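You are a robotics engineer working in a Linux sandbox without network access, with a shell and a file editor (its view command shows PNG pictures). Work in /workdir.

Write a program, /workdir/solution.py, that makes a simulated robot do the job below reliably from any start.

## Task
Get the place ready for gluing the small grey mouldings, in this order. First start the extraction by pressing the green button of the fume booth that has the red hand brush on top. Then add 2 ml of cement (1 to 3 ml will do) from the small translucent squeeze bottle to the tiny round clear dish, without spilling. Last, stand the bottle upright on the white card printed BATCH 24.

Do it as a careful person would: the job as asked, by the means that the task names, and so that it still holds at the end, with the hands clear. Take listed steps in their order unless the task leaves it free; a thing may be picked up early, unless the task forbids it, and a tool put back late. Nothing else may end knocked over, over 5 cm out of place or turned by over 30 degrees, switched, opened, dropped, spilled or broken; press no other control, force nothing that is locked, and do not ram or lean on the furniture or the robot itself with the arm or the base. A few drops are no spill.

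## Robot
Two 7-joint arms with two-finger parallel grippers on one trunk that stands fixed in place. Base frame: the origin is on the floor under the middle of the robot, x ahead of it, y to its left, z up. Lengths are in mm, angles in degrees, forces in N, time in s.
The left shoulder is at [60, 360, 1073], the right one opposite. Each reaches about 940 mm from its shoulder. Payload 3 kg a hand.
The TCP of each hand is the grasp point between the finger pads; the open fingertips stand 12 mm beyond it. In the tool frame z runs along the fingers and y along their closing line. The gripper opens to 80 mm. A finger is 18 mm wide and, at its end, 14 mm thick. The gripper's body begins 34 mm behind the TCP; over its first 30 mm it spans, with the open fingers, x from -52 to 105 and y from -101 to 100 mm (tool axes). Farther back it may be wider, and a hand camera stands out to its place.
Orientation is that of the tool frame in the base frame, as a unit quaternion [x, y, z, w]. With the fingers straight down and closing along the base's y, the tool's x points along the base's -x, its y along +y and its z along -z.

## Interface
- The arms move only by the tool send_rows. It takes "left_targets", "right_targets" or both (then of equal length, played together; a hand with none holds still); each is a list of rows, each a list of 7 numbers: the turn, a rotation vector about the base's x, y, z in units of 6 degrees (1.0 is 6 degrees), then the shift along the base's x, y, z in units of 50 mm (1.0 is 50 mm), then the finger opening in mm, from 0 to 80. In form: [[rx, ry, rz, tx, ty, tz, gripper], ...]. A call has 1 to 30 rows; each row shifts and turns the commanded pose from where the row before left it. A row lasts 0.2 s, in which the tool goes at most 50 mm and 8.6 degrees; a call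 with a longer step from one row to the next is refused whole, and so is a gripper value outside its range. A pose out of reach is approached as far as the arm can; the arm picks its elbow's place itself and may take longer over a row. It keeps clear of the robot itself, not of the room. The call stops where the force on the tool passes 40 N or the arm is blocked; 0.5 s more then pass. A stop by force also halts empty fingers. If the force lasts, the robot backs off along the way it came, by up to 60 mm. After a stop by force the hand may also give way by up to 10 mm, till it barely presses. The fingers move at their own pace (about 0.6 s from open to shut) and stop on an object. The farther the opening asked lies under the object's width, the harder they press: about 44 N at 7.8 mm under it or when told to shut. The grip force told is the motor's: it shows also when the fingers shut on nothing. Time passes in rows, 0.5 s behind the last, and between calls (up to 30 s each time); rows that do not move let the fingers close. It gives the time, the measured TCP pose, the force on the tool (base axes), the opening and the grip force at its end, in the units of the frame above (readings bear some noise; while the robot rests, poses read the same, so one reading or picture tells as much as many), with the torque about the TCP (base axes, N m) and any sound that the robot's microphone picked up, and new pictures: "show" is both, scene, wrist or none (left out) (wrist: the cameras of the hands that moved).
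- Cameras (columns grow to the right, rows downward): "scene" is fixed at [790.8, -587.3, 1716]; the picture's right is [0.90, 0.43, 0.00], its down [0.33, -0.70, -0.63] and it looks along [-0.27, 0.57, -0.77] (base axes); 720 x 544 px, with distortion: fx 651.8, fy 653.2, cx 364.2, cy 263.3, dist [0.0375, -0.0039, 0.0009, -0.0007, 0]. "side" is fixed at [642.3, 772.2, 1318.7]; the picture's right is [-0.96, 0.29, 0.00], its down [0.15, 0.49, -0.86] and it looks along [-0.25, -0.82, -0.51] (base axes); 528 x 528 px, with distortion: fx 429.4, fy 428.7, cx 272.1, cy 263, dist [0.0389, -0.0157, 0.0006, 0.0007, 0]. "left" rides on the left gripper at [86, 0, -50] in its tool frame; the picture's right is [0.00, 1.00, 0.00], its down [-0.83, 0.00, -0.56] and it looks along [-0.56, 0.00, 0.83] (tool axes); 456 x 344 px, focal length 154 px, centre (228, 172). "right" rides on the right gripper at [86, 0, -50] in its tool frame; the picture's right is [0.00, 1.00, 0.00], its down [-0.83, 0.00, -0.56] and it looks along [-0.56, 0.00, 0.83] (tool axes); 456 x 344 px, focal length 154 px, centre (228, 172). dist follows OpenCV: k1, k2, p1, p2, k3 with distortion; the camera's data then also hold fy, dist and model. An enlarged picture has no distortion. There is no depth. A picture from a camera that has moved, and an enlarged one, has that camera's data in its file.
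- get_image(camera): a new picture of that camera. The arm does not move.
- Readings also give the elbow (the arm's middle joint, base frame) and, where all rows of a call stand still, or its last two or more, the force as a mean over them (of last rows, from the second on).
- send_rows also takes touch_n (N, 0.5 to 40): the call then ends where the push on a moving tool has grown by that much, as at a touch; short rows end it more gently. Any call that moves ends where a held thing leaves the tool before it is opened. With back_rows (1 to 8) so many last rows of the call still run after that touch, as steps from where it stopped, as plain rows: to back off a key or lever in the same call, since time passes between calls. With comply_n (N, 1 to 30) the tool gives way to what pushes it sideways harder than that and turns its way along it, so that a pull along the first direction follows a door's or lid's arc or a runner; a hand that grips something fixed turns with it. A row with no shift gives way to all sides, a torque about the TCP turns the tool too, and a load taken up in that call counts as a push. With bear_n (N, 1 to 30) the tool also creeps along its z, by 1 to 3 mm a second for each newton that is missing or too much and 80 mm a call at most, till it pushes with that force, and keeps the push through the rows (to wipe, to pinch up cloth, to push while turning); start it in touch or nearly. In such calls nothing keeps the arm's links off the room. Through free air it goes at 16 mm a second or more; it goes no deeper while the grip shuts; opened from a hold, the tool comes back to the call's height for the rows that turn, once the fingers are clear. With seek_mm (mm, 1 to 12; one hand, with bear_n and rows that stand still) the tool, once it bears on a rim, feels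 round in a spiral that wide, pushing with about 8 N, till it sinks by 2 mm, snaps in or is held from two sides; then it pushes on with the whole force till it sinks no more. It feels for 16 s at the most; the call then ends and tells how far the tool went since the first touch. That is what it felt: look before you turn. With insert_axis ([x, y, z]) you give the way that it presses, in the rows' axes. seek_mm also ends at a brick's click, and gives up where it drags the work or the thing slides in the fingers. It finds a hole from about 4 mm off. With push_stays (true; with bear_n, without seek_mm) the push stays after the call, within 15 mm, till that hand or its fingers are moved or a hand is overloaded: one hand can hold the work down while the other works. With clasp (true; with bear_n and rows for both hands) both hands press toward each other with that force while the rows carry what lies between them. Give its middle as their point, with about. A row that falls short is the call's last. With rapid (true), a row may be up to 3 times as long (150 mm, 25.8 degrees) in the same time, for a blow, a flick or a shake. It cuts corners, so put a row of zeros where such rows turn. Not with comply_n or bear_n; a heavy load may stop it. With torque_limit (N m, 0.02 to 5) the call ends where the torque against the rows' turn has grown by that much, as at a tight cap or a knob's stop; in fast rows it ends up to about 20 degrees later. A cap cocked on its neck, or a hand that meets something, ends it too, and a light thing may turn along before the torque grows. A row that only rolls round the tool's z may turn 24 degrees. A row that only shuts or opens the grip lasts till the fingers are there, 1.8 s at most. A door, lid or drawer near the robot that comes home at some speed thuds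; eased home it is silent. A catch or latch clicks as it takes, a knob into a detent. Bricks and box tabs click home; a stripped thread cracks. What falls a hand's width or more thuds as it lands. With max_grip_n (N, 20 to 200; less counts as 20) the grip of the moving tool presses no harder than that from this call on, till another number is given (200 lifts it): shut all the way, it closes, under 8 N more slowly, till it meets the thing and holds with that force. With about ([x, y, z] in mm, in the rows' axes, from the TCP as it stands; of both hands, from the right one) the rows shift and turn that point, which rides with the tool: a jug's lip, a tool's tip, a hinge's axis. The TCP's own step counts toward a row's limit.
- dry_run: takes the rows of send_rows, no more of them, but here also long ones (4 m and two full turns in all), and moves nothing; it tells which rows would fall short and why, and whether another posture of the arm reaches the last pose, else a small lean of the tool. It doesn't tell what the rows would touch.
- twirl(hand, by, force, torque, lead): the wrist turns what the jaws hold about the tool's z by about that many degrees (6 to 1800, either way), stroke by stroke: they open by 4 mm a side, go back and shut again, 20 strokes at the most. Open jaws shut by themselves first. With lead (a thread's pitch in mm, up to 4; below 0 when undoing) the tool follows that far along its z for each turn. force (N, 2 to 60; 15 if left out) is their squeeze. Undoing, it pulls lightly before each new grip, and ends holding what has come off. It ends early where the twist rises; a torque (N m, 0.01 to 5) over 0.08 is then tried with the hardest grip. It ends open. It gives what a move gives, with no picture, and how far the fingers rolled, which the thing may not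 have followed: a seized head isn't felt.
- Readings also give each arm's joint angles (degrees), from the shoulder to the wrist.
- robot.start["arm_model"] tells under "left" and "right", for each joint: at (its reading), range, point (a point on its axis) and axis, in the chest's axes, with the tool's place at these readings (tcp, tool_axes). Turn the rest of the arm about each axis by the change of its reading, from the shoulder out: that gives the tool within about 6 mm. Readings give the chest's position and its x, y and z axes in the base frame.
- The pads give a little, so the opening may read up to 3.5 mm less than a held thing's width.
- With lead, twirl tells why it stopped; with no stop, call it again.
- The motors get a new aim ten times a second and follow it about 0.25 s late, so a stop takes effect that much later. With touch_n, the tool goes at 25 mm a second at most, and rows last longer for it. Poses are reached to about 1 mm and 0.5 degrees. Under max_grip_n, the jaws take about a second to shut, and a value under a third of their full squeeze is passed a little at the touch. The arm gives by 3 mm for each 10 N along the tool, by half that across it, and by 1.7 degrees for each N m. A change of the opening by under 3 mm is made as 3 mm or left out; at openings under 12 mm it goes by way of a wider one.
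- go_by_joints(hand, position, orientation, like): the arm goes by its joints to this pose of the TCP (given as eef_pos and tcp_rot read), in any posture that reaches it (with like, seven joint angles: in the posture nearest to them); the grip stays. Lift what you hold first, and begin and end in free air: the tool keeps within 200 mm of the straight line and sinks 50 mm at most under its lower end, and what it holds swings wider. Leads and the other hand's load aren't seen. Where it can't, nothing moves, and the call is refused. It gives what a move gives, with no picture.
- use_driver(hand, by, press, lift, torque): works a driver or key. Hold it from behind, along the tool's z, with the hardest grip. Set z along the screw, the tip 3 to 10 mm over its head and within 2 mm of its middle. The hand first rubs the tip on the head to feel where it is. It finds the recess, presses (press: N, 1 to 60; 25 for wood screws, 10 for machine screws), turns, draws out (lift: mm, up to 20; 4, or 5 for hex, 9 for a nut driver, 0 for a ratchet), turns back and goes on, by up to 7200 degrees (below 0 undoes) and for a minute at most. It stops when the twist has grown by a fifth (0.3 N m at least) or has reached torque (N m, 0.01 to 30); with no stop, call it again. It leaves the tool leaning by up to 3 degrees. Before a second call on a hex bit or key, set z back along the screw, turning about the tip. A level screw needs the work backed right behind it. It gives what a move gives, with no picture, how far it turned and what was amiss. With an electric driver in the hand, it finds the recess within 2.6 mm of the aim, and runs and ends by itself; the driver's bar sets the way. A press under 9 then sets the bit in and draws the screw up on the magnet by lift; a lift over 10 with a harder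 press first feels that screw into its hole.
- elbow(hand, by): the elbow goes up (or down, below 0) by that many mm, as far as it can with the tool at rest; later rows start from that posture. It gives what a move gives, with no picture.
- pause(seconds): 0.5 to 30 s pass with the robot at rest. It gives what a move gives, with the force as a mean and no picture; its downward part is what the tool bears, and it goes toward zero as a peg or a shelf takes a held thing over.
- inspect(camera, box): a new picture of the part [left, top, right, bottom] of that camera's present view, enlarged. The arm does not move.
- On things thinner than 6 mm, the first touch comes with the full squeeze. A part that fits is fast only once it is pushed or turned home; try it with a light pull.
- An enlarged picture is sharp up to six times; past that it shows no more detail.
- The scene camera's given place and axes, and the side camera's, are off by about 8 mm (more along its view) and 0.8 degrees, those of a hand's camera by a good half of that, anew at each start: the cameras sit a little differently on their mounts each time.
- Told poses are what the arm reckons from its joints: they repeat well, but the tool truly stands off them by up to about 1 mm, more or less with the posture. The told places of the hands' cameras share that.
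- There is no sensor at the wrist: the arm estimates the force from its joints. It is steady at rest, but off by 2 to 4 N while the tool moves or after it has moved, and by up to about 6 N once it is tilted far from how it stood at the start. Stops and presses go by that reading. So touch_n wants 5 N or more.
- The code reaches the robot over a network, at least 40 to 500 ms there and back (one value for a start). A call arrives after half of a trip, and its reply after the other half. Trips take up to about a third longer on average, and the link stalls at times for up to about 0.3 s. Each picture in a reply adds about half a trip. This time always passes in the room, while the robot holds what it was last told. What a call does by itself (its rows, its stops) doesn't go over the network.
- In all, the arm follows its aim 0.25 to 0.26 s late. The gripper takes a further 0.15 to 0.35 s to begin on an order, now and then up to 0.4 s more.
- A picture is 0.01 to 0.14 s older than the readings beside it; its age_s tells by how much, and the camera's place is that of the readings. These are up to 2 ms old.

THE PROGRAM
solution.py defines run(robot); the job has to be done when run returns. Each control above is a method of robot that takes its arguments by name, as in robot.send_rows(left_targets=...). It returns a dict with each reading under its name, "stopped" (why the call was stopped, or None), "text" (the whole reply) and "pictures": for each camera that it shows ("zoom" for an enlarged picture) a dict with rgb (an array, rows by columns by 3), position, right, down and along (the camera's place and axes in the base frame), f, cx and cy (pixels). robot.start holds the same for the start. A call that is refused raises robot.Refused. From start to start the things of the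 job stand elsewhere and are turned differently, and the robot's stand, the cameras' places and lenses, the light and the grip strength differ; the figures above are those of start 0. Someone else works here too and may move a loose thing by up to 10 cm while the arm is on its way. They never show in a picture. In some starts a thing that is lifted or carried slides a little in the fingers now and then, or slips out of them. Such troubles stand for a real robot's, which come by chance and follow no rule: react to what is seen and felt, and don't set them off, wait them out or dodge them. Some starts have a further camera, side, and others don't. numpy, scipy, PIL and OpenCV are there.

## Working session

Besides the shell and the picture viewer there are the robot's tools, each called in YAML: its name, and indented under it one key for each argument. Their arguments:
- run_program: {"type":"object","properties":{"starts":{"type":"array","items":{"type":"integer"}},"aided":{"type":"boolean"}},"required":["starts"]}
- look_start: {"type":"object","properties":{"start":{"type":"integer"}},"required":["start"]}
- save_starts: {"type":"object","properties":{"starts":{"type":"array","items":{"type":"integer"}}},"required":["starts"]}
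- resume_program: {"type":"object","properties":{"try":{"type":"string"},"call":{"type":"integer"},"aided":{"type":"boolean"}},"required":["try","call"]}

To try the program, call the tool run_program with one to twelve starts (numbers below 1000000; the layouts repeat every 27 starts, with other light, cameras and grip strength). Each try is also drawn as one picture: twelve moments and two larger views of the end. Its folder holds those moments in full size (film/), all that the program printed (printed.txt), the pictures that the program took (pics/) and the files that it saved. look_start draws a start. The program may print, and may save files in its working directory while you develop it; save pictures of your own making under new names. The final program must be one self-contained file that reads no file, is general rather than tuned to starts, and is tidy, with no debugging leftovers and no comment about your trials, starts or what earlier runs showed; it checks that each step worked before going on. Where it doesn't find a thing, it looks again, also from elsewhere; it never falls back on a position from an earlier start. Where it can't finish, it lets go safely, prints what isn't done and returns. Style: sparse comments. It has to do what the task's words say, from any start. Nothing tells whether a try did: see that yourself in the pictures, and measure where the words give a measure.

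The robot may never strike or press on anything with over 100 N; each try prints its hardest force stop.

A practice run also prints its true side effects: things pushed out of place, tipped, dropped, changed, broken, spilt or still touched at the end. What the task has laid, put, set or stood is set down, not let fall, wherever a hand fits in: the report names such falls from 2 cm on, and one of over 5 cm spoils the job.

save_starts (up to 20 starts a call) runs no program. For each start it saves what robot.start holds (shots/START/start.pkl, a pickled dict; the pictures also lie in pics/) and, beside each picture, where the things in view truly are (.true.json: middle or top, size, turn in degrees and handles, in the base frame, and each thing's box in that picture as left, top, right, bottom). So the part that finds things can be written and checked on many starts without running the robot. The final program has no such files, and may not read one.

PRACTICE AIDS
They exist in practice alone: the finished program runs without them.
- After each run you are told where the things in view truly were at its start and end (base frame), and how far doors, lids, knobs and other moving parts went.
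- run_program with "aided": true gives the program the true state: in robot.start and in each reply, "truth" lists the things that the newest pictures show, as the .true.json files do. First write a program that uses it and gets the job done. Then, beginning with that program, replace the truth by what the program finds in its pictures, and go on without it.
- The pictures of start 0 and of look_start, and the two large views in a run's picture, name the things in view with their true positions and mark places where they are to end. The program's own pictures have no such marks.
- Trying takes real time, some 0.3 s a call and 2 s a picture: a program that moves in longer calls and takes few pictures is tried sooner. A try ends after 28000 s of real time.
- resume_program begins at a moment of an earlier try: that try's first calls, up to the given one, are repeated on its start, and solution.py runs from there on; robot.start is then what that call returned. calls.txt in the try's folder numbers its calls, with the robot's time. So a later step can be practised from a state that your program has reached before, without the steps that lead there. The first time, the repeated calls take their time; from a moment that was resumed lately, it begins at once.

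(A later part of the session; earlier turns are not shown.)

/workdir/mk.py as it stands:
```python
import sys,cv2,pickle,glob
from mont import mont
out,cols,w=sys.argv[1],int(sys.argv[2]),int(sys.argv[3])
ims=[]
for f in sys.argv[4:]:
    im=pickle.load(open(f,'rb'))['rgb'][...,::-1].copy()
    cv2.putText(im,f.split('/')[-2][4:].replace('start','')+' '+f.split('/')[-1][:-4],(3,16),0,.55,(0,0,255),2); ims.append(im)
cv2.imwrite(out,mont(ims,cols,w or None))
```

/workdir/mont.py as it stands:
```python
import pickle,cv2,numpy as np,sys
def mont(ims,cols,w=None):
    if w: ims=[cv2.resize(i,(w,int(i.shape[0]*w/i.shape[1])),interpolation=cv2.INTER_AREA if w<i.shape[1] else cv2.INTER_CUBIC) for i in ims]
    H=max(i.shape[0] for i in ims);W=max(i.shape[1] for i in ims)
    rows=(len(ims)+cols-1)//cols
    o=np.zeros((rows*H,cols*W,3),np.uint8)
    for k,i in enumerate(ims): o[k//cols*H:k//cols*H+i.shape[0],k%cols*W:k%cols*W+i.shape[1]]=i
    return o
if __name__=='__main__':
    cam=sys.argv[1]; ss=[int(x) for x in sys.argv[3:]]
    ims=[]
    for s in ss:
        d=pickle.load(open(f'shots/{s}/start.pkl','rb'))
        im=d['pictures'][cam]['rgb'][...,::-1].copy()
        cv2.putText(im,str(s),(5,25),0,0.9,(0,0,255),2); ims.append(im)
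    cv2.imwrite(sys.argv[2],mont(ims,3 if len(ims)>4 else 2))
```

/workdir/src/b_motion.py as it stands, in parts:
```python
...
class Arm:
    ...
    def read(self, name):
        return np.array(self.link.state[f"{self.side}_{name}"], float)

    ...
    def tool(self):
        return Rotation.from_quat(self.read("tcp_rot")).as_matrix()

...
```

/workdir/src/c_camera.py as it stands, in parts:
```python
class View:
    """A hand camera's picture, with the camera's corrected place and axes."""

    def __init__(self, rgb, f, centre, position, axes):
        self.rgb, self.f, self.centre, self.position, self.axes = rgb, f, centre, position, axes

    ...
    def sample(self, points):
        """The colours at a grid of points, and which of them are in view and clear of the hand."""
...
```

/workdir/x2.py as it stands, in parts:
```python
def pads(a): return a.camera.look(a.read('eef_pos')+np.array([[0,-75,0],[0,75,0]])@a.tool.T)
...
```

run_program:
  starts: [28,34,35,41,43,38]
  aided: true

```text
start 28: the program ran to its end; ended at 124 s after 64 calls; force stops 0; side effects: none; picture: runs/018_start28/film.png
truly, at the start (base frame, mm): green start button of the left fume booth middle [844.0, -213.0, 898.0], slid to -0.0 (shut 0.0, open 4.0); squeeze bottle of plastic cement middle [570.0, 122.0, 791.0], turned -160.0 degrees; clear cement dish middle [685.0, 395.0, 753.0], turned 120.0 degrees; batch card middle [362.0, 191.0, 751.0], turned 154.0 degrees; red stop button of the left fume booth middle [844.0, -219.0, 985.0], slid to -0.0 (shut 0.0, open 4.0); cone peg middle [606.0, 220.0, 752.0], turned -70.0 degrees; cone peg middle [586.0, 204.0, 752.0], turned 150.0 degrees; cone peg middle [602.0, 201.0, 752.0], turned 160.0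 degrees; cone peg middle [620.0, 222.0, 752.0], turned 10.0 degrees; plain-headed moulding middle [650.0, 277.0, 754.0], turned -65.0 degrees; cone peg middle [594.0, 188.0, 752.0], turned -30.0 degrees; cone peg middle [632.0, 208.0, 752.0], turned -120.0 degrees; cone peg middle [615.0, 195.0, 752.0], turned -10.0 degrees; cone peg middle [586.0, 173.0, 752.0], turned 70.0 degrees; cone peg middle [607.0, 181.0, 752.0], turned 25.0 degrees; cone peg middle [630.0, 192.0, 752.0], turned 110.0 degrees
truly, at the end (base frame, mm): green start button of the left fume booth middle [844.0, -213.0, 898.0], slid to -0.0 (shut 0.0, open 4.0); squeeze bottle of plastic cement middle [362.0, 192.0, 794.0], turned -12.0 degrees; clear cement dish middle [686.0, 395.0, 753.0], turned 119.0 degrees; batch card middle [362.0, 191.0, 751.0], turned 154.0 degrees; plain-headed moulding middle [811.0, 351.0, 754.0], turned 30.0 degrees; square yellow-rimmed tray middle [676.0, 613.0, 760.0], turned -87.0 degrees; black-headed moulding middle [830.0, 356.0, 754.0], turned -170.0 degrees; plate moulding middle [794.0, 317.0, 752.0], turned -30.0 degrees; plain-headed moulding middle [650.0, 277.0, 754.0], turned -65.0 degrees; plate moulding middle [795.0, 299.0, 752.0], turned 80.0 degrees; plate moulding middle [808.0, 308.0, 752.0], turned -80.0 degrees; plain-headed moulding middle [800.0, 281.0, 754.0], turned 110.0 degrees; sheet of paper with paint spots middle [908.0, 405.0, 1060.0], its own corners [[854.0, 456.0, 1060.0], [862.0, 347.0, 1060.0], [962.0, 354.0, 1060.0], [954.0, 463.0, 1060.0]], 100% lying open; mobile phone middle [886.0, 620.0, 754.0], turned -22.0 degrees; plate moulding middle [819.0, 219.0, 752.0], turned 10.0 degrees; crumpled tape scrap middle [757.0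, 186.0, 753.0], turned -125.0 degrees
truly, parts that move: green start button of the left fume booth slides from 0 (shut) to 4 (open) mm: -0 at the start, -0 to 3.5 on the way, -0 at the end; red stop button of the left fume booth slides from 0 (shut) to 4 (open) mm: -0 at the start, -0 to -0 on the way, -0 at the end; fan speed knob of the left fume booth turns from 0 (shut) to 120 (open) degrees: 0 at the start, 0 to 0 on the way, 0 at the end
grip 40.9 18.7
pour [30. 30.  0.] [ 611.3  352.4  807.8 -330.    66. ]
half [ 0.  -0.6 41.2] 38 40.7 18.3
 cycle depth 2.04 low 9.9 high 19.3 19.1 given 1.21
 cycle depth 2.46 low 9.7 high 19.0 19.0 given 2.24
set [ 0.7 -0.2 40.7] 0 40.7 18.6
set True [ 0.2 -0.4  2.2 -0.1 -0.1] [-3.2 -4.   1.1]
shut on nothing 24.3

start 34: the program ran to its end; ended at 115 s after 66 calls; force stops 0; side effects: none; picture: runs/018_start34/film.png
truly, at the start (base frame, mm): green start button of the left fume booth middle [411.0, -783.0, 898.0], slid to -0.0 (shut 0.0, open 4.0); squeeze bottle of plastic cement middle [536.0, -177.0, 791.0], turned -142.0 degrees; clear cement dish middle [387.0, -242.0, 753.0], turned 122.0 degrees; batch card middle [482.0, 11.0, 751.0], turned 16.0 degrees; black-headed moulding middle [385.0, -462.0, 754.0], turned 155.0 degrees; black-headed moulding middle [404.0, -451.0, 754.0], turned 105.0 degrees; black-headed moulding middle [390.0, -478.0, 754.0], turned 65.0 degrees; black-headed moulding middle [425.0, -449.0, 754.0], turned 65.0 degrees; black-headed moulding middle [394.0, -495.0, 754.0], turned 125.0 degrees; red stop button of the left fume booth middle [407.0, -787.0, 985.0], slid to -0.0 (shut 0.0, open 4.0); black-headed moulding middle [445.0, -455.0, 754.0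], turned 15.0 degrees; black-headed moulding middle [393.0, -516.0, 754.0], turned -175.0 degrees; black-headed moulding middle [465.0, -470.0, 754.0], turned 115.0 degrees; black-headed moulding middle [389.0, -537.0, 754.0], turned 35.0 degrees; black-headed moulding middle [477.0, -491.0, 754.0], turned -5.0 degrees; black-headed moulding middle [410.0, -548.0, 754.0], turned -125.0 degrees
truly, at the end (base frame, mm): green start button of the left fume booth middle [411.0, -783.0, 898.0], slid to -0.0 (shut 0.0, open 4.0); squeeze bottle of plastic cement middle [483.0, 12.0, 794.0], turned -127.0 degrees; clear cement dish middle [387.0, -242.0, 753.0], turned 122.0 degrees; batch card middle [482.0, 11.0, 751.0], turned 17.0 degrees; cone peg middle [524.0, -305.0, 752.0], turned 105.0 degrees; cone peg middle [501.0, -328.0, 752.0], turned 25.0 degrees; cone peg middle [517.0, -323.0, 752.0], turned -75.0 degrees; cone peg middle [532.0, -318.0, 752.0], turned 115.0 degrees; cone peg middle [549.0, -308.0, 752.0], turned -115.0 degrees; cone peg middle [522.0, -337.0, 752.0], turned -20.0 degrees; cone peg middle [510.0, -350.0, 752.0], turned 175.0 degrees; cone peg middle [538.0, -333.0, 752.0], turned -55.0 degrees; cone peg middle [560.0, -317.0, 752.0], turned -35.0 degrees; cone peg middle [559.0, -335.0, 752.0], turned -165.0 degrees; cone peg middle [546.0, -345.0, 752.0], turned 65.0 degrees; plain-headed moulding middle [620.0, -299.0, 754.0], turned -110.0 degrees
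truly, parts that move: green start button of the left fume booth slides from 0 (shut) to 4 (open) mm: -0 at the start, -0 to 4 on the way, -0 at the end; red stop button of the left fume booth slides from 0 (shut) to 4 (open) mm: -0 at the start, -0 to -0 on the way, -0 at the end; fan speed knob of the left fume booth turns from 0 (shut) to 120 (open) degrees: 0 at the start, 0 to 0 on the way, 0 at the end
grip 40.6 17.8
pour [270. 270.   0.] [ 387.  -156.7  807.9  -90.    66. ]
half [-0.4  0.8 41. ] 38 40.6 17.3
 cycle depth 1.90 low 11.1 high 19.8 20.6 given 1.25
 cycle depth 2.36 low 14.9 high 20.6 21.1 given 1.93
set [-0.8  0.8 41. ] 1 40.6 21.0
set True [ 0.1  0.4  2.6 -0.1  0.1] [1.4 2.5 2.4]
shut on nothing 27.7

start 35: the program ran to its end; ended at 115 s after 65 calls; force stops 0; side effects: none; picture: runs/018_start35/film.png
truly, at the start (base frame, mm): green start button of the left fume booth middle [894.0, -263.0, 898.0], slid to -0.0 (shut 0.0, open 4.0); squeeze bottle of plastic cement middle [609.0, 203.0, 791.0], turned 43.0 degrees; clear cement dish middle [810.0, 221.0, 753.0], turned 3.0 degrees; batch card middle [415.0, 310.0, 751.0], turned 154.0 degrees; cone peg middle [636.0, 154.0, 752.0], turned 150.0 degrees; cone peg middle [656.0, 170.0, 752.0], turned -70.0 degrees; cone peg middle [652.0, 151.0, 752.0], turned 160.0 degrees; cone peg middle [644.0, 137.0, 752.0], turned -30.0 degrees; cone peg middle [636.0, 123.0, 752.0], turned 70.0 degrees; cone peg middle [670.0, 171.0, 752.0], turned 10.0 degrees; cone peg middle [665.0, 145.0, 752.0], turned -10.0 degrees; plain-headed moulding middle [700.0, 227.0, 754.0], turned -65.0 degrees; cone peg middle [657.0, 131.0, 752.0], turned 25.0 degrees; cone peg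 middle [682.0, 158.0, 752.0], turned -120.0 degrees; cone peg middle [659.0, 113.0, 752.0], turned -140.0 degrees; cone peg middle [680.0, 142.0, 752.0], turned 110.0 degrees
truly, at the end (base frame, mm): green start button of the left fume booth middle [894.0, -263.0, 898.0], slid to -0.0 (shut 0.0, open 4.0); squeeze bottle of plastic cement middle [415.0, 310.0, 794.0], turned 43.0 degrees; clear cement dish middle [810.0, 221.0, 753.0], turned 3.0 degrees; batch card middle [415.0, 310.0, 751.0], turned 154.0 degrees; plate moulding middle [844.0, 267.0, 752.0], turned -30.0 degrees; plain-headed moulding middle [861.0, 301.0, 754.0], turned 30.0 degrees; plate moulding middle [845.0, 249.0, 752.0], turned 80.0 degrees; plate moulding middle [858.0, 258.0, 752.0], turned -80.0 degrees; plain-headed moulding middle [850.0, 231.0, 754.0], turned 110.0 degrees; plate moulding middle [869.0, 169.0, 752.0], turned 10.0 degrees; crumpled tape scrap middle [807.0, 135.0, 753.0], turned -125.0 degrees; small moulding middle [847.0, 146.0, 752.0], turned -90.0 degrees; crumpled tape scrap middle [825.0, 126.0, 753.0], turned -40.0 degrees; thumb key of the lighter middle [857.0, 131.0, 756.0], slid to -0.0 (shut 0.0, open 5.0); blue dispensing needle middle [798.0, 118.0, 753.0], turned -148.0 degrees; cone peg middle [732.0, 77.0, 752.0], turned 50.0 degrees
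truly, parts that move: green start button of the left fume booth slides from 0 (shut) to 4 (open) mm: -0 at the start, -0 to 3.6 on the way, -0 at the end; red stop button of the left fume booth slides from 0 (shut) to 4 (open) mm: -0 at the start, -0 to -0 on the way, -0 at the end; fan speed knob of the left fume booth turns from 0 (shut) to 120 (open) degrees: 0 at the start, 0 to 0 on the way, 0 at the end; thumb key of the lighter slides from 0 (shut) to 5 (open) mm: -0 at the start, -0 to -0 on the way, -0 at the end
grip 41.4 18.0
pour [305. 270.   7.] [760.9 291.1 807.5 -55.   66. ]
half [ 0.5 -0.5 41.5] 38 41.4 18.3
 cycle depth 2.19 low 8.3 high 19.7 20.1 given 1.50
 cycle depth 4.10 low 13.3 high 20.1 20.5 given 2.29
set [ 0.1  0.1 41.8] 0 41.4 20.3
set True [-0.1  0.1  2.2 -0.2 -0.5] [ 1.1 -0.6 -1.4]
shut on nothing 20.1

start 41: the program ran to its end; ended at 134 s after 64 calls; force stops 0; side effects: none; picture: runs/018_start41/film.png
truly, at the start (base frame, mm): green start button of the left fume booth middle [844.0, -163.0, 898.0], slid to -0.0 (shut 0.0, open 4.0); squeeze bottle of plastic cement middle [585.0, 164.0, 791.0], turned 124.0 degrees; clear cement dish middle [649.0, 461.0, 753.0], turned 143.0 degrees; batch card middle [388.0, 247.0, 751.0], turned 77.0 degrees; plain-headed moulding middle [650.0, 327.0, 754.0], turned -65.0 degrees; cone peg middle [606.0, 270.0, 752.0], turned -70.0 degrees; sheet of paper with paint spots middle [908.0, 455.0, 1060.0], its own corners [[854.0, 506.0, 1060.0], [862.0, 396.0, 1060.0], [962.0, 403.0, 1060.0], [954.0, 513.0, 1060.0]], 100% lying open; cone peg middle [586.0, 254.0, 752.0], turned 150.0 degrees; cone peg middle [620.0, 271.0, 752.0], turned 10.0 degrees; small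 moulding middle [674.0, 383.0, 752.0], turned -40.0 degrees; cone peg middle [602.0, 251.0, 752.0], turned 160.0 degrees; cone peg middle [632.0, 258.0, 752.0], turned -120.0 degrees; cone peg middle [594.0, 237.0, 752.0], turned -30.0 degrees; cone peg middle [615.0, 245.0, 752.0], turned -10.0 degrees; cone peg middle [586.0, 223.0, 752.0], turned 70.0 degrees; cone peg middle [630.0, 242.0, 752.0], turned 110.0 degrees
truly, at the end (base frame, mm): green start button of the left fume booth middle [844.0, -163.0, 898.0], slid to -0.0 (shut 0.0, open 4.0); squeeze bottle of plastic cement middle [388.0, 246.0, 794.0], turned -111.0 degrees; clear cement dish middle [649.0, 461.0, 753.0], turned 143.0 degrees; batch card middle [388.0, 247.0, 751.0], turned 77.0 degrees; small moulding middle [661.0, 401.0, 752.0], turned -90.0 degrees; small moulding middle [674.0, 383.0, 752.0], turned -40.0 degrees; plain-headed moulding middle [811.0, 401.0, 754.0], turned 30.0 degrees; plate moulding middle [794.0, 367.0, 752.0], turned -30.0 degrees; black-headed moulding middle [830.0, 406.0, 754.0], turned -170.0 degrees; plate moulding middle [795.0, 349.0, 752.0], turned 80.0 degrees; plain-headed moulding middle [650.0, 327.0, 754.0], turned -65.0 degrees; plate moulding middle [808.0, 358.0, 752.0], turned -80.0 degrees; plain-headed moulding middle [800.0, 331.0, 754.0], turned 110.0 degrees; square yellow-rimmed tray middle [676.0, 663.0, 760.0], turned -87.0 degrees; cone peg middle [620.0, 271.0, 752.0], turned 10.0 degrees; cone peg middle [632.0, 258.0, 752.0], turned -120.0 degrees
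truly, parts that move: green start button of the left fume booth slides from 0 (shut) to 4 (open) mm: -0 at the start, -0 to 3.5 on the way, -0 at the end; red stop button of the left fume booth slides from 0 (shut) to 4 (open) mm: -0 at the start, -0 to -0 on the way, -0 at the end; fan speed knob of the left fume booth turns from 0 (shut) to 120 (open) degrees: 0 at the start, 0 to 0 on the way, 0 at the end
grip 41.6 18.8
pour [65. 30.  0.] [ 613.2  384.2  808.  -295.    66. ]
half [-0.3 -0.3 41.1] 38 41.4 18.4
 cycle depth 2.19 low 10.0 high 18.6 18.5 given 1.14
 cycle depth 2.33 low 10.3 high 19.0 18.8 given 2.07
set [-0.5 -0.6 41.7] 0 41.2 18.9
set True [ 0.   0.1  2.4 -0.2 -0.3] [ 0.8 -0.3  1.2]
shut on nothing 15.4

start 43: the program ran to its end; ended at 119 s after 64 calls; force stops 0; side effects: none; picture: runs/018_start43/film.png
truly, at the start (base frame, mm): green start button of the left fume booth middle [844.0, -213.0, 898.0], slid to -0.0 (shut 0.0, open 4.0); squeeze bottle of plastic cement middle [603.0, 337.0, 791.0], turned 172.0 degrees; clear cement dish middle [761.0, 370.0, 753.0], turned 127.0 degrees; batch card middle [447.0, 321.0, 751.0], turned -57.0 degrees; red stop button of the left fume booth middle [844.0, -219.0, 985.0], slid to -0.0 (shut 0.0, open 4.0); fan speed knob of the left fume booth middle [841.0, -219.0, 820.0], turned to 0.0 degrees (shut 0.0, open 120.0); big blue parts bin middle [639.0, -307.0, 790.0], turned -95.0 degrees; black-headed moulding middle [654.0, -55.0, 754.0], turned 80.0 degrees; cone peg middle [586.0, 204.0, 752.0], turned 150.0 degrees; cone peg middle [606.0, 220.0, 752.0], turned -70.0 degrees; black-headed moulding middle [642.0, -37.0, 754.0], turned -130.0 degrees; black-headed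 moulding middle [688.0, -37.0, 754.0], turned -60.0 degrees; cone peg middle [602.0, 201.0, 752.0], turned 160.0 degrees; black-headed moulding middle [706.0, -32.0, 754.0], turned 30.0 degrees; cone peg middle [594.0, 187.0, 752.0], turned -30.0 degrees; black-headed moulding middle [628.0, -21.0, 754.0], turned 170.0 degrees
truly, at the end (base frame, mm): green start button of the left fume booth middle [844.0, -213.0, 898.0], slid to -0.0 (shut 0.0, open 4.0); squeeze bottle of plastic cement middle [447.0, 321.0, 794.0], turned -143.0 degrees; clear cement dish middle [761.0, 370.0, 753.0], turned 127.0 degrees; batch card middle [447.0, 321.0, 751.0], turned -57.0 degrees; plain-headed moulding middle [811.0, 351.0, 754.0], turned 30.0 degrees; black-headed moulding middle [830.0, 356.0, 754.0], turned -170.0 degrees; plate moulding middle [794.0, 317.0, 752.0], turned -30.0 degrees; square yellow-rimmed tray middle [676.0, 613.0, 760.0], turned -87.0 degrees; plate moulding middle [795.0, 299.0, 752.0], turned 80.0 degrees; plate moulding middle [808.0, 308.0, 752.0], turned -80.0 degrees; plain-headed moulding middle [800.0, 281.0, 754.0], turned 110.0 degrees; mobile phone middle [886.0, 620.0, 754.0], turned -22.0 degrees; plate moulding middle [819.0, 219.0, 752.0], turned 10.0 degrees; sheet of paper with paint spots middle [908.0, 405.0, 1060.0], its own corners [[854.0, 456.0, 1060.0], [862.0, 346.0, 1060.0], [962.0, 353.0, 1060.0], [954.0, 463.0, 1060.0]], 100% lying open; crumpled tape scrap middle [757.0, 185.0, 753.0], turned -125.0 degrees; crumpled tape scrap middle [775.0, 176.0, 753.0], turned -40.0 degrees
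truly, parts that move: green start button of the left fume booth slides from 0 (shut) to 4 (open) mm: -0 at the start, -0 to 3.7 on the way, -0 at the end; red stop button of the left fume booth slides from 0 (shut) to 4 (open) mm: -0 at the start, -0 to -0 on the way, -0 at the end; fan speed knob of the left fume booth turns from 0 (shut) to 120 (open) degrees: 0 at the start, 0 to 0 on the way, 0 at the end; thumb key of the lighter slides from 0 (shut) to 5 (open) mm: -0 at the start, -0 to -0 on the way, -0 at the end
grip 40.6 17.3
pour [75. 75.  7.] [738.8 287.1 808.8  75.   66. ]
half [ 0.4  0.  41.7] 38 40.6 17.2
 cycle depth 1.88 low 13.8 high 21.9 21.1 given 1.00
 cycle depth 1.70 low 9.3 high 21.2 21.0 given 2.29
set [-0.1  0.4 41.4] 1 40.6 21.3
set True [ 0.5 -0.   2.   0.  -0. ] [-1.6  2.6  3.1]
shut on nothing 34.1

start 38: the program ran to its end; ended at 104 s after 64 calls; force stops 0; side effects: none; picture: runs/018_start38/film.png
truly, at the start (base frame, mm): green start button of the left fume booth middle [794.0, -163.0, 898.0], slid to -0.0 (shut 0.0, open 4.0); squeeze bottle of plastic cement middle [548.0, 447.0, 791.0], turned 179.0 degrees; clear cement dish middle [561.0, 377.0, 753.0], turned -178.0 degrees; batch card middle [331.0, 387.0, 751.0], turned 129.0 degrees; plain-headed moulding middle [600.0, 327.0, 754.0], turned -65.0 degrees; cone peg middle [556.0, 270.0, 752.0], turned -70.0 degrees; cone peg middle [570.0, 272.0, 752.0], turned 10.0 degrees; cone peg middle [536.0, 254.0, 752.0], turned 150.0 degrees; cone peg middle [552.0, 251.0, 752.0], turned 160.0 degrees; cone peg middle [565.0, 245.0, 752.0], turned -10.0 degrees; cone peg middle [544.0, 238.0, 752.0], turned -30.0 degrees; sheet of paper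 with paint spots middle [858.0, 455.0, 1060.0], its own corners [[804.0, 506.0, 1060.0], [812.0, 397.0, 1060.0], [912.0, 404.0, 1060.0], [904.0, 513.0, 1060.0]], 100% lying open; cone peg middle [580.0, 242.0, 752.0], turned 110.0 degrees; cone peg middle [557.0, 231.0, 752.0], turned 25.0 degrees; cone peg middle [536.0, 223.0, 752.0], turned 70.0 degrees; cone peg middle [559.0, 213.0, 752.0], turned -140.0 degrees
truly, at the end (base frame, mm): green start button of the left fume booth middle [794.0, -163.0, 898.0], slid to -0.0 (shut 0.0, open 4.0); squeeze bottle of plastic cement middle [350.0, 397.0, 794.0], turned -145.0 degrees; clear cement dish middle [561.0, 377.0, 753.0], turned -178.0 degrees; batch card middle [331.0, 387.0, 751.0], turned 129.0 degrees; small moulding middle [611.0, 401.0, 752.0], turned -90.0 degrees; plain-headed moulding middle [600.0, 327.0, 754.0], turned -65.0 degrees; cone peg middle [570.0, 272.0, 752.0], turned 10.0 degrees; cone peg middle [556.0, 270.0, 752.0], turned -70.0 degrees; plate moulding middle [744.0, 367.0, 752.0], turned -30.0 degrees; plate moulding middle [745.0, 349.0, 752.0], turned 80.0 degrees; cone peg middle [580.0, 242.0, 752.0], turned 110.0 degrees; cone peg middle [552.0, 251.0, 752.0], turned 160.0 degrees; plain-headed moulding middle [750.0, 331.0, 754.0], turned 110.0 degrees; plate moulding middle [758.0, 358.0, 752.0], turned -80.0 degrees; plain-headed moulding middle [761.0, 401.0, 754.0], turned 30.0 degrees; cone peg middle [565.0, 245.0, 752.0], turned -10.0 degrees
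truly, parts that move: green start button of the left fume booth slides from 0 (shut) to 4 (open) mm: -0 at the start, -0 to 3.5 on the way, -0 at the end; red stop button of the left fume booth slides from 0 (shut) to 4 (open) mm: -0 at the start, -0 to -0 on the way, -0 at the end; fan speed knob of the left fume booth turns from 0 (shut) to 120 (open) degrees: 0 at the start, 0 to 0 on the way, 0 at the end
grip 41.2 20.6
pour [45. 45.  0.] [500.4 316.4 807.9  45.   66. ]
half [ 2.6 -0.3 41.9] 40 40.6 18.1
 cycle depth 2.06 low 12.8 high 20.4 20.8 given 1.08
 cycle depth 2.00 low 12.7 high 20.8 20.5 given 1.94
set [ 2.8 -0.1 40.5] 3 40.6 20.8
set True [ 0.3  1.1  6.8  0.3 -0. ] [ 1.1  2.3 -3.6]
MOVED bottle [331. 387. 750.] [350. 397. 750.] 93.2
shut on nothing 23.7
```

```bash
cd /workdir
python mk.py view/a.png 6 318 $(for s in 28 34 35 41 43 38; do ls runs/018_start$s/*{_pour,jet,poured,after}.pkl | sort; ls runs/018_start$s/*bottle.pkl | tail -1; done); tail -22 runs/018_start38/calls.txt | tr '\n' ';'
```

```text
43 63.5 s send_rows;44 64.8 s send_rows;45 64.9 s inspect;46 69.5 s pause;47 70.9 s send_rows;48 72.2 s send_rows;49 72.3 s inspect;50 77.0 s pause;51 77.1 s inspect;52 83.2 s send_rows;53 83.3 s inspect;54 86.0 s send_rows;55 86.0 s inspect;56 88.1 s send_rows;57 89.2 s send_rows;58 91.0 s send_rows;59 93.2 s send_rows;60 93.3 s inspect;61 97.2 s send_rows;62 100.3 s send_rows;63 100.5 s inspect;64 103.5 s send_rows;
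```

View /workdir/view/a.png

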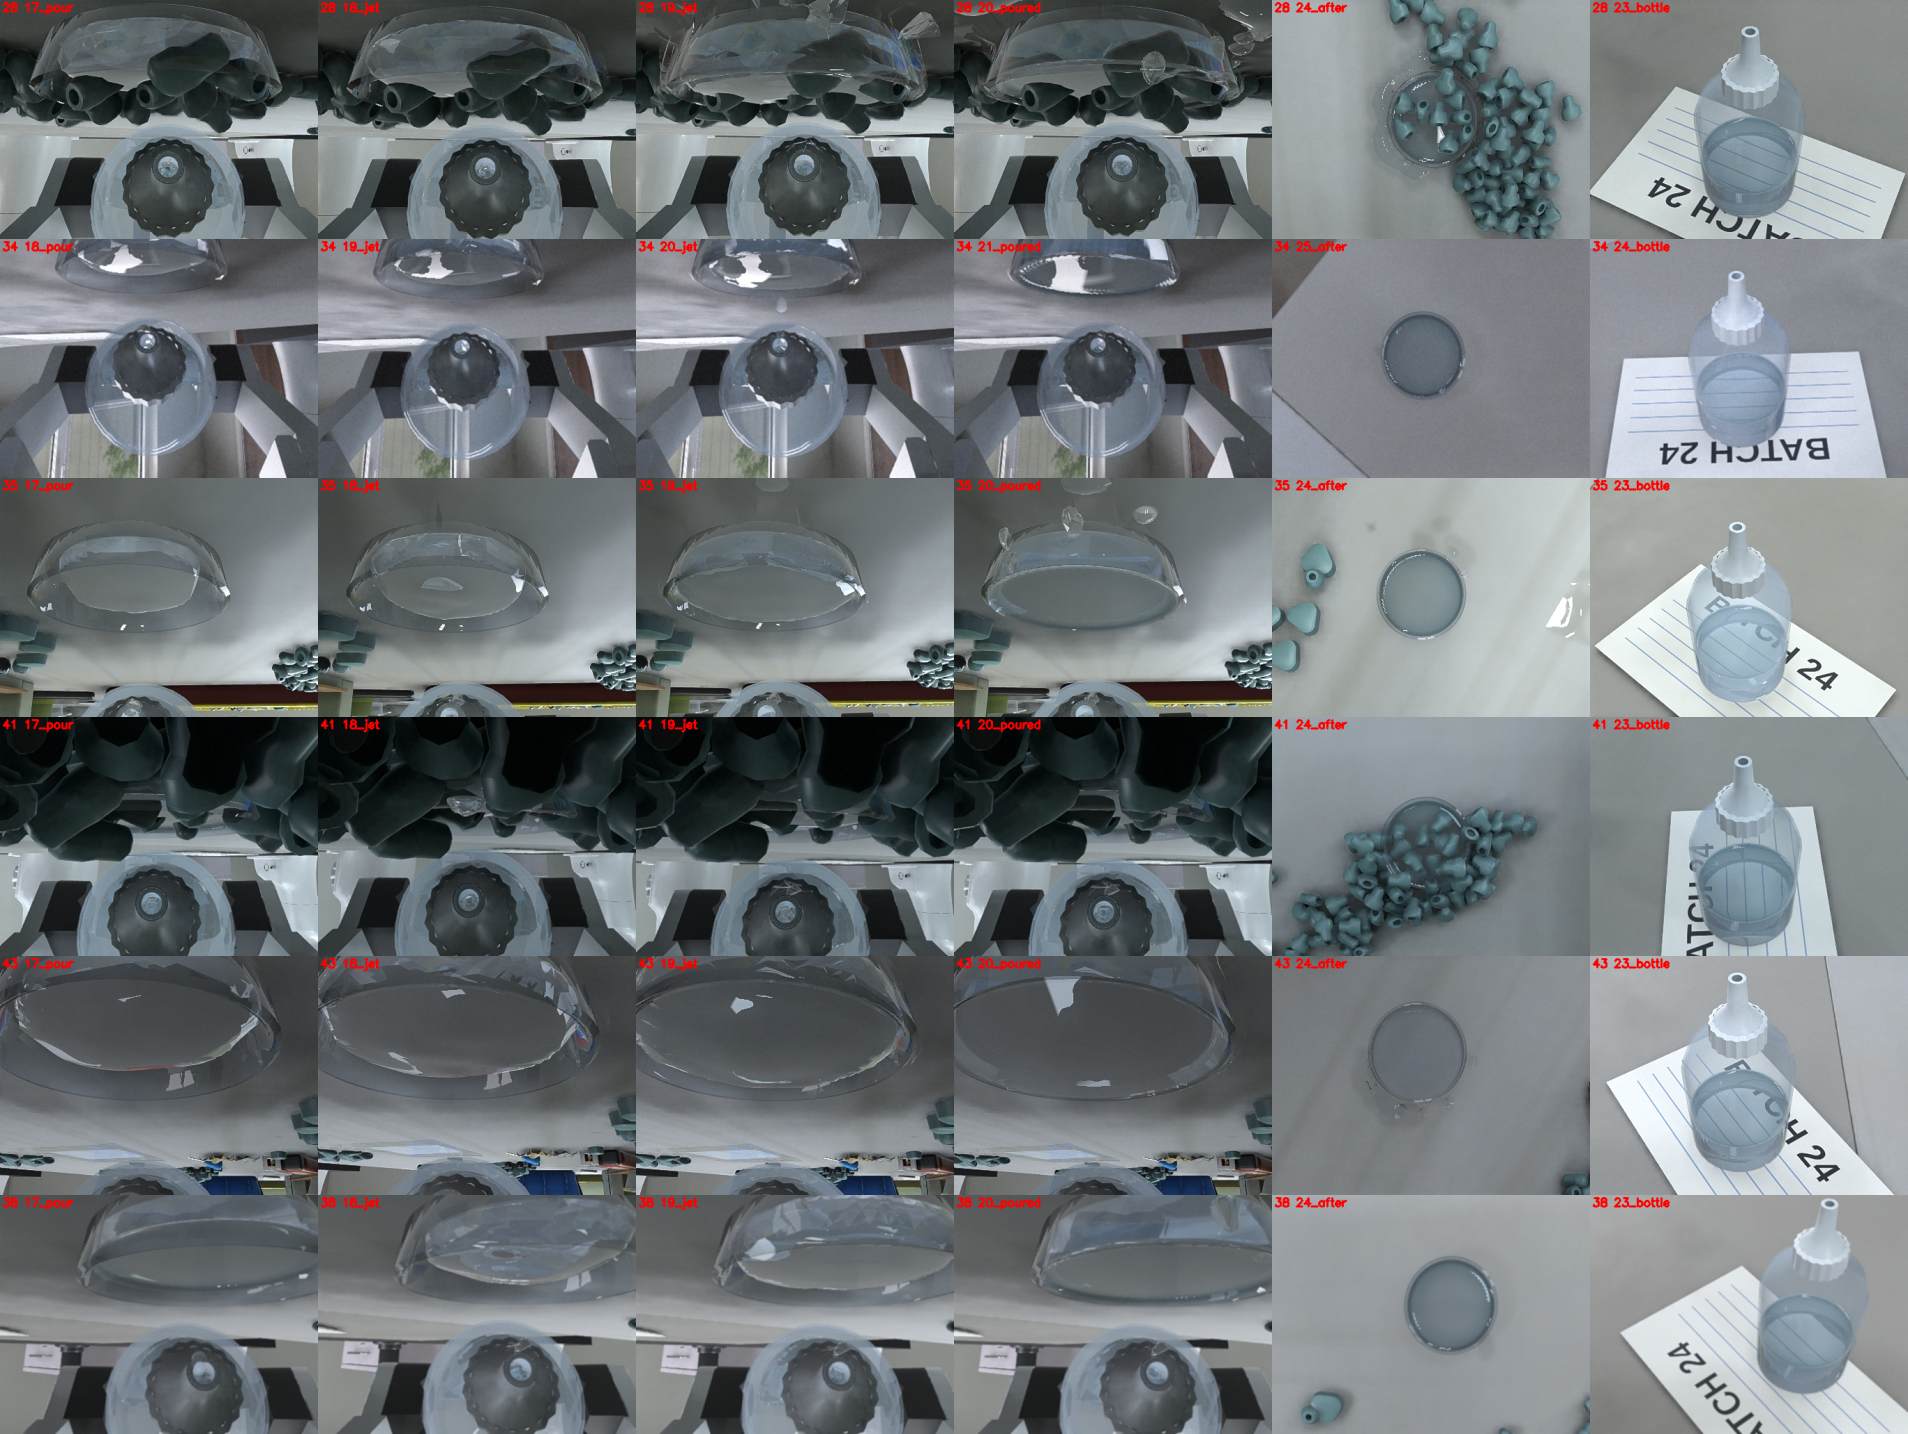

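```bash
cd /workdir && python mk.py view/a.png 4 456 runs/01[78]_start*/*pads.pkl
```

```text
(no output)
```

View /workdir/view/a.png

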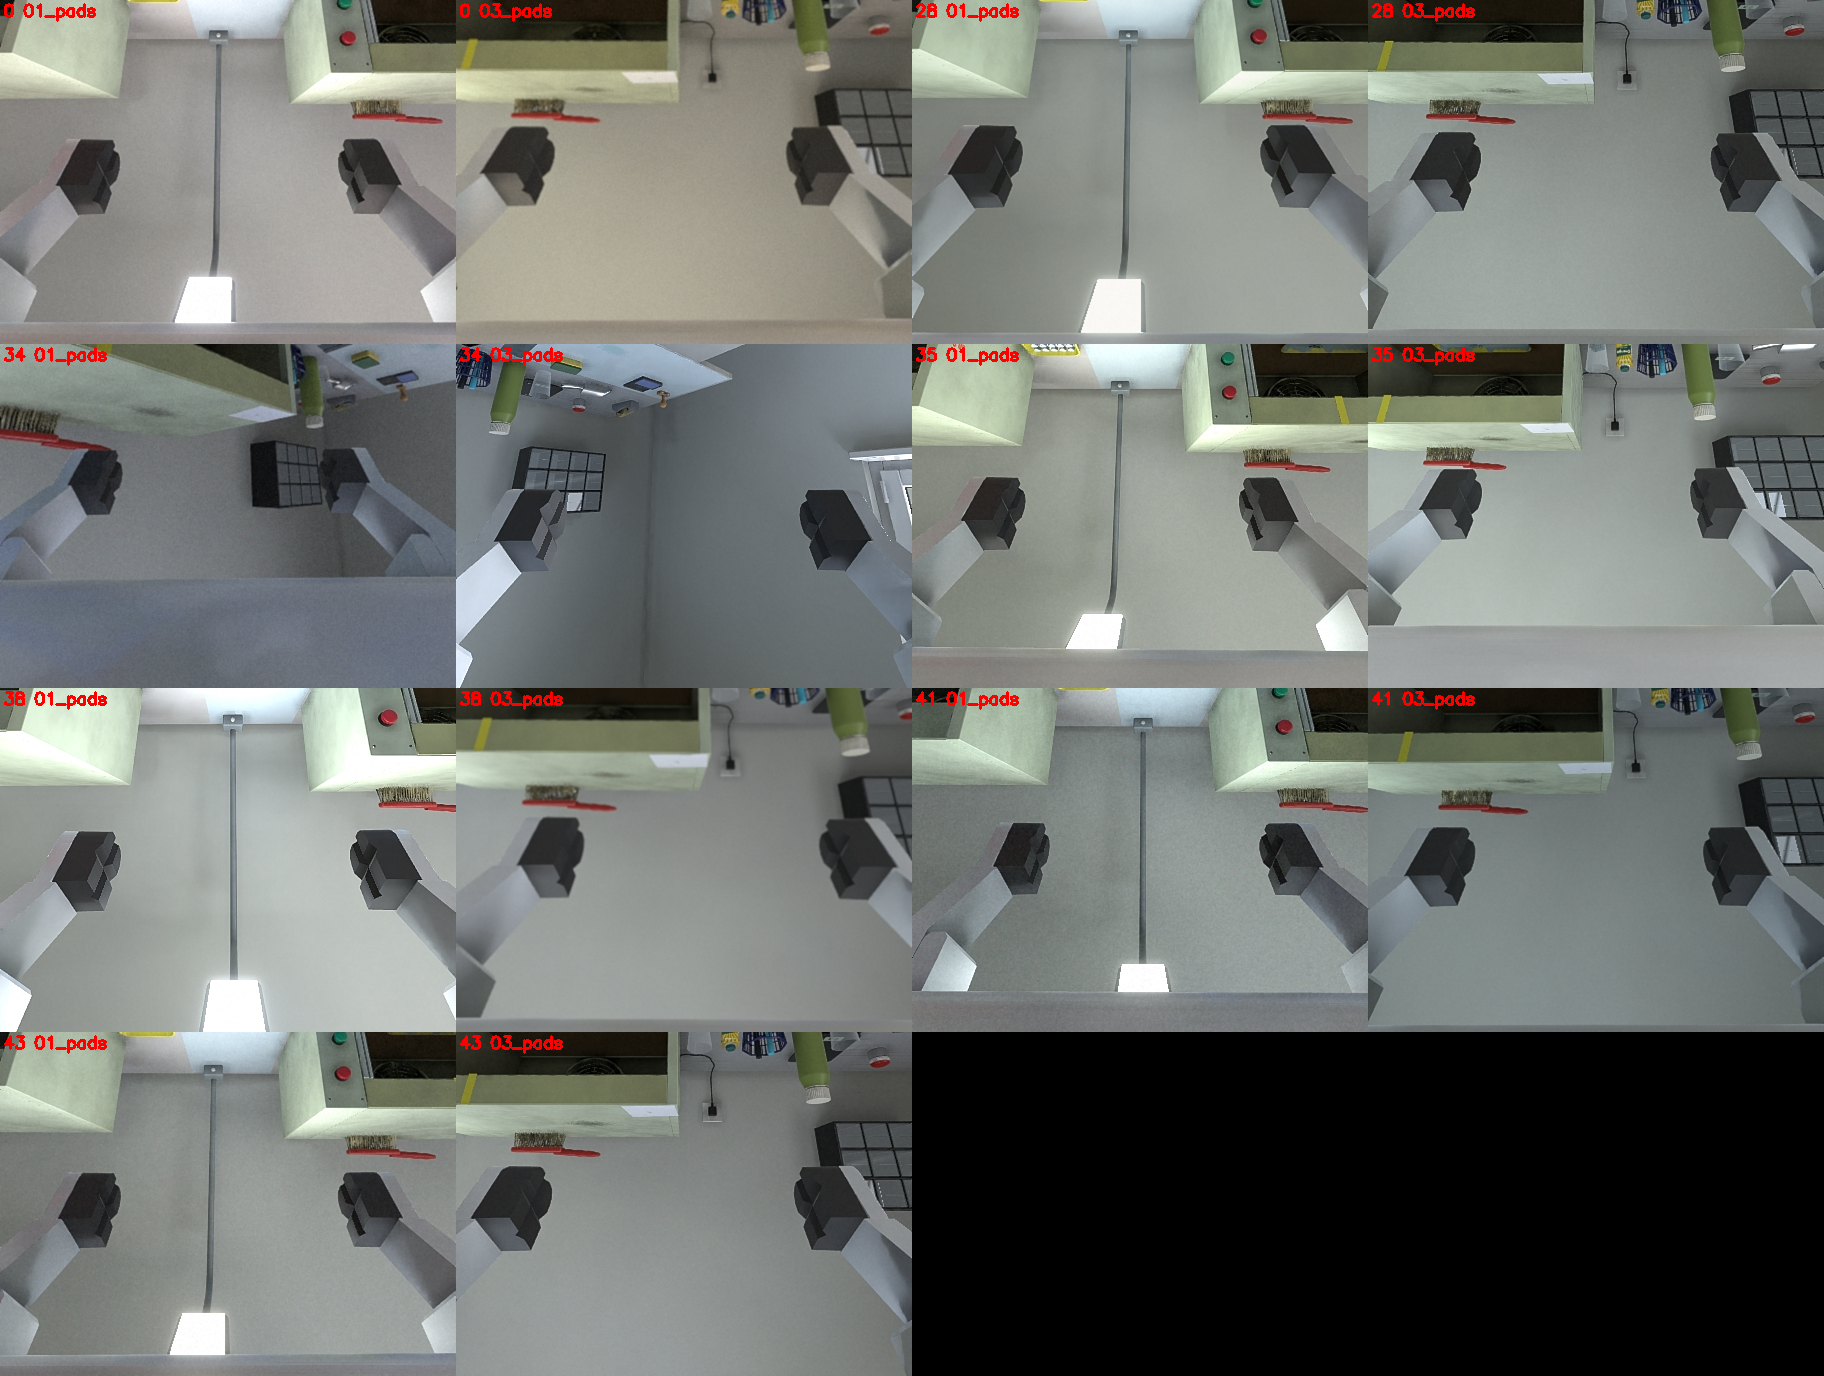

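```bash
cd /workdir && cat > tl.py <<'E'
import glob as _g, pickle, sys, time
exec(''.join(open(f).read() for f in sorted(_g.glob('/workdir/src/*.py'))))
np.set_printoptions(precision=1,suppress=True,linewidth=220)
from mont import mont
def load(f,shift=None):
    d=pickle.load(open(f,'rb')); v=View(d['rgb'],d['f'],d['centre'],d['position']+(0 if shift is None else d['tool']@shift),d['axes']); v.d=d; v.name=f.split('/')[-2].split('start')[1]+' '+f.split('/')[-1][:-4]; return v
def show(ims,cols,w=None,out='view/a.png'): cv2.imwrite(out,mont([np.ascontiguousarray(i[...,::-1]) for i in ims],cols,w))
def label(im,t):
    im=np.ascontiguousarray(im); cv2.putText(im,t,(3,14),0,.5,(255,0,0),1); return im
E
cat > t_pad.py <<'E'
from tl import *
sight=np.array([-86,0,50.]); sight/=np.linalg.norm(sight); down=np.cross(sight,[0,1,0.])
print(down)
step=.2; B,A=np.meshgrid(np.arange(-25,25,step),np.arange(-70,70,step),indexing='ij')
acc=[]
for f in sorted(_g.glob('runs/01[78]_start*/*pads.pkl')):
    if ('03_' in f or '34' in f): continue
    v=load(f); tool,tcp=v.d['tool'],v.d['tcp']
    for it in range(3):
        P=tcp+(A[...,None]*[0,1,0]+B[...,None]*down)@tool.T
        im,_=v.sample(P); g=im.mean(2); cs=[]
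        for sgn in(-1,1):
            roi=(abs(A-sgn*44)<20)&(abs(B)<18); m=roi&(g<0.62*np.median(g[abs(A)<25])); m=ndimage.binary_opening(m,iterations=3)
            l,n=ndimage.label(m); m=l==np.argmax(np.bincount(l.ravel())[1:])+1
            top=np.percentile(B[m],0.5); inner=np.percentile(sgn*A[m],0.3); cs.append((sgn*inner,top))
        cs=np.array(cs); rho=(cs[1,0]-cs[0,0])/73; mid=cs.mean(0)
        app=tcp+tool@(mid[0]*np.array([0,1,0])+mid[1]*down); true=tcp+tool@(-11.5*down)
        v.position=true-(app-v.position)/rho
    print(v.name,(v.position-v.d['position'])@tool,v.d['opening']); acc.append(im.astype(float)/np.median(g)*150)
m=np.mean(acc,0); m=(m+m[:,::-1])/2
im=cv2.resize(np.clip(m[:,480:],0,255).astype(np.uint8),None,fx=4,fy=4,interpolation=cv2.INTER_CUBIC)
for a in range(30,70,5): x=int((a+70-96)/step*4); im[:20,x]=255,0,0; cv2.putText(im,str(a),(x,30),0,.5,(255,0,0)); im[::8,x]=255,0,0
for b in range(-20,25,5): y=int((b+25)/step*4); im[y,::8]=255,0,0; cv2.putText(im,str(b),(0,y),0,.5,(255,0,0))
show([im],1)
E
python t_pad.py
```

```text
[-0.5  0.  -0.9]Traceback (most recent call last):
  File "/workdir/t_pad.py", line 6, in <module>
    for f in sorted(_g.glob('runs/01[78]_start*/*pads.pkl')):
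                    ^^
NameError: name '_g' is not defined
```

View /workdir/view/a.png

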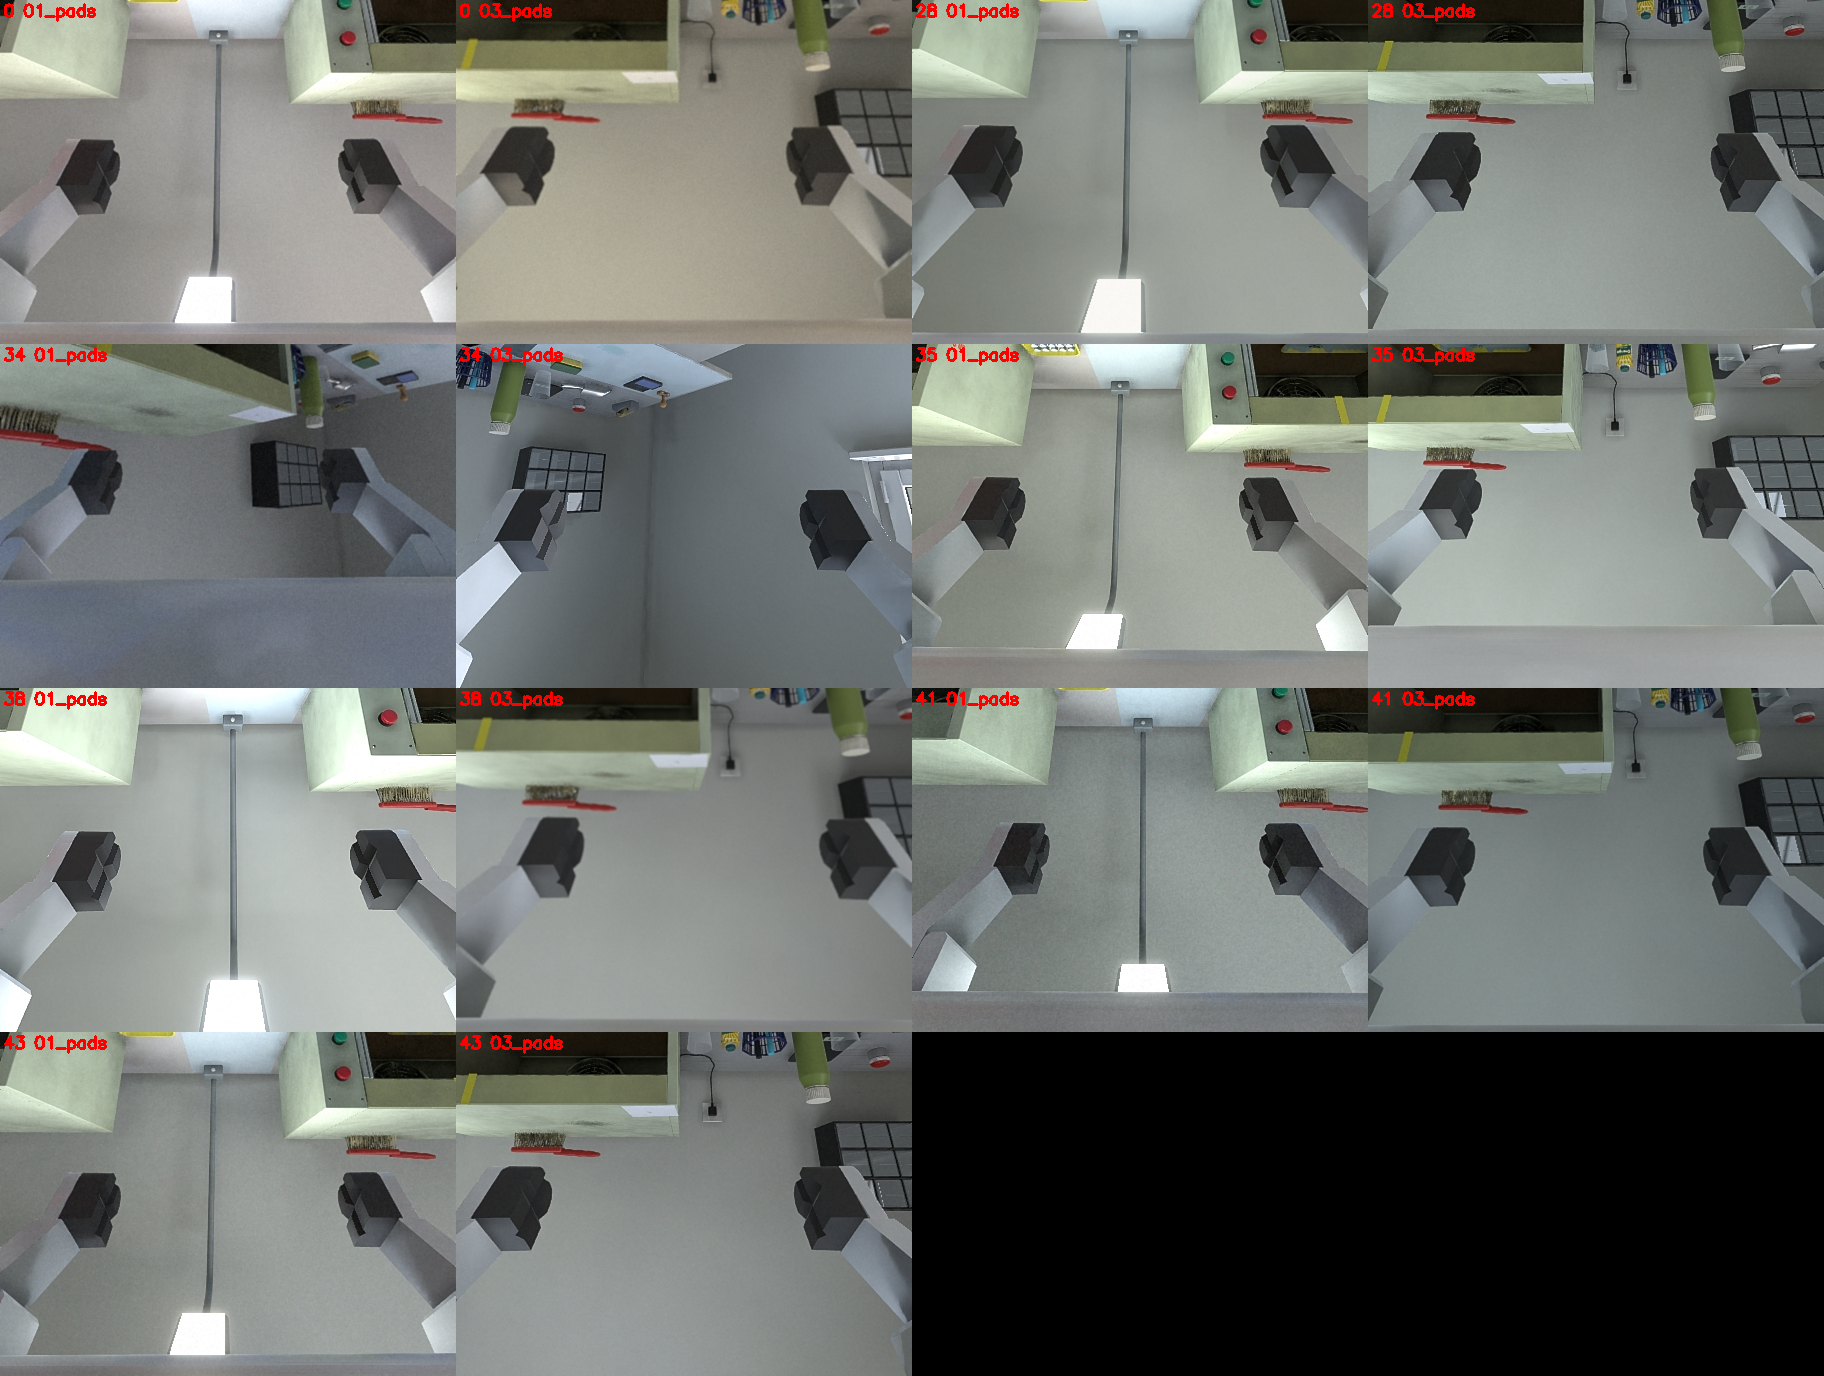

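```bash
cd /workdir && sed -i 's/import glob as _g, pickle/import glob, pickle/; s/_g\.glob/glob.glob/' tl.py t_pad.py && python t_pad.py
```

```text
[-0.5  0.  -0.9]
0 01_pads [ 0.2 -0.1  1.4] 79.9
28 01_pads [-9.6 -0.2  3.5] 80.1
35 01_pads [ 0.6  2.9 -1.2] 80.0
38 01_pads [-2.6 -2.2  4.8] 80.0
41 01_pads [ 2.  -4.5 -1.6] 79.9
43 01_pads [ 0.8 -0.3  1.3] 80.0
```

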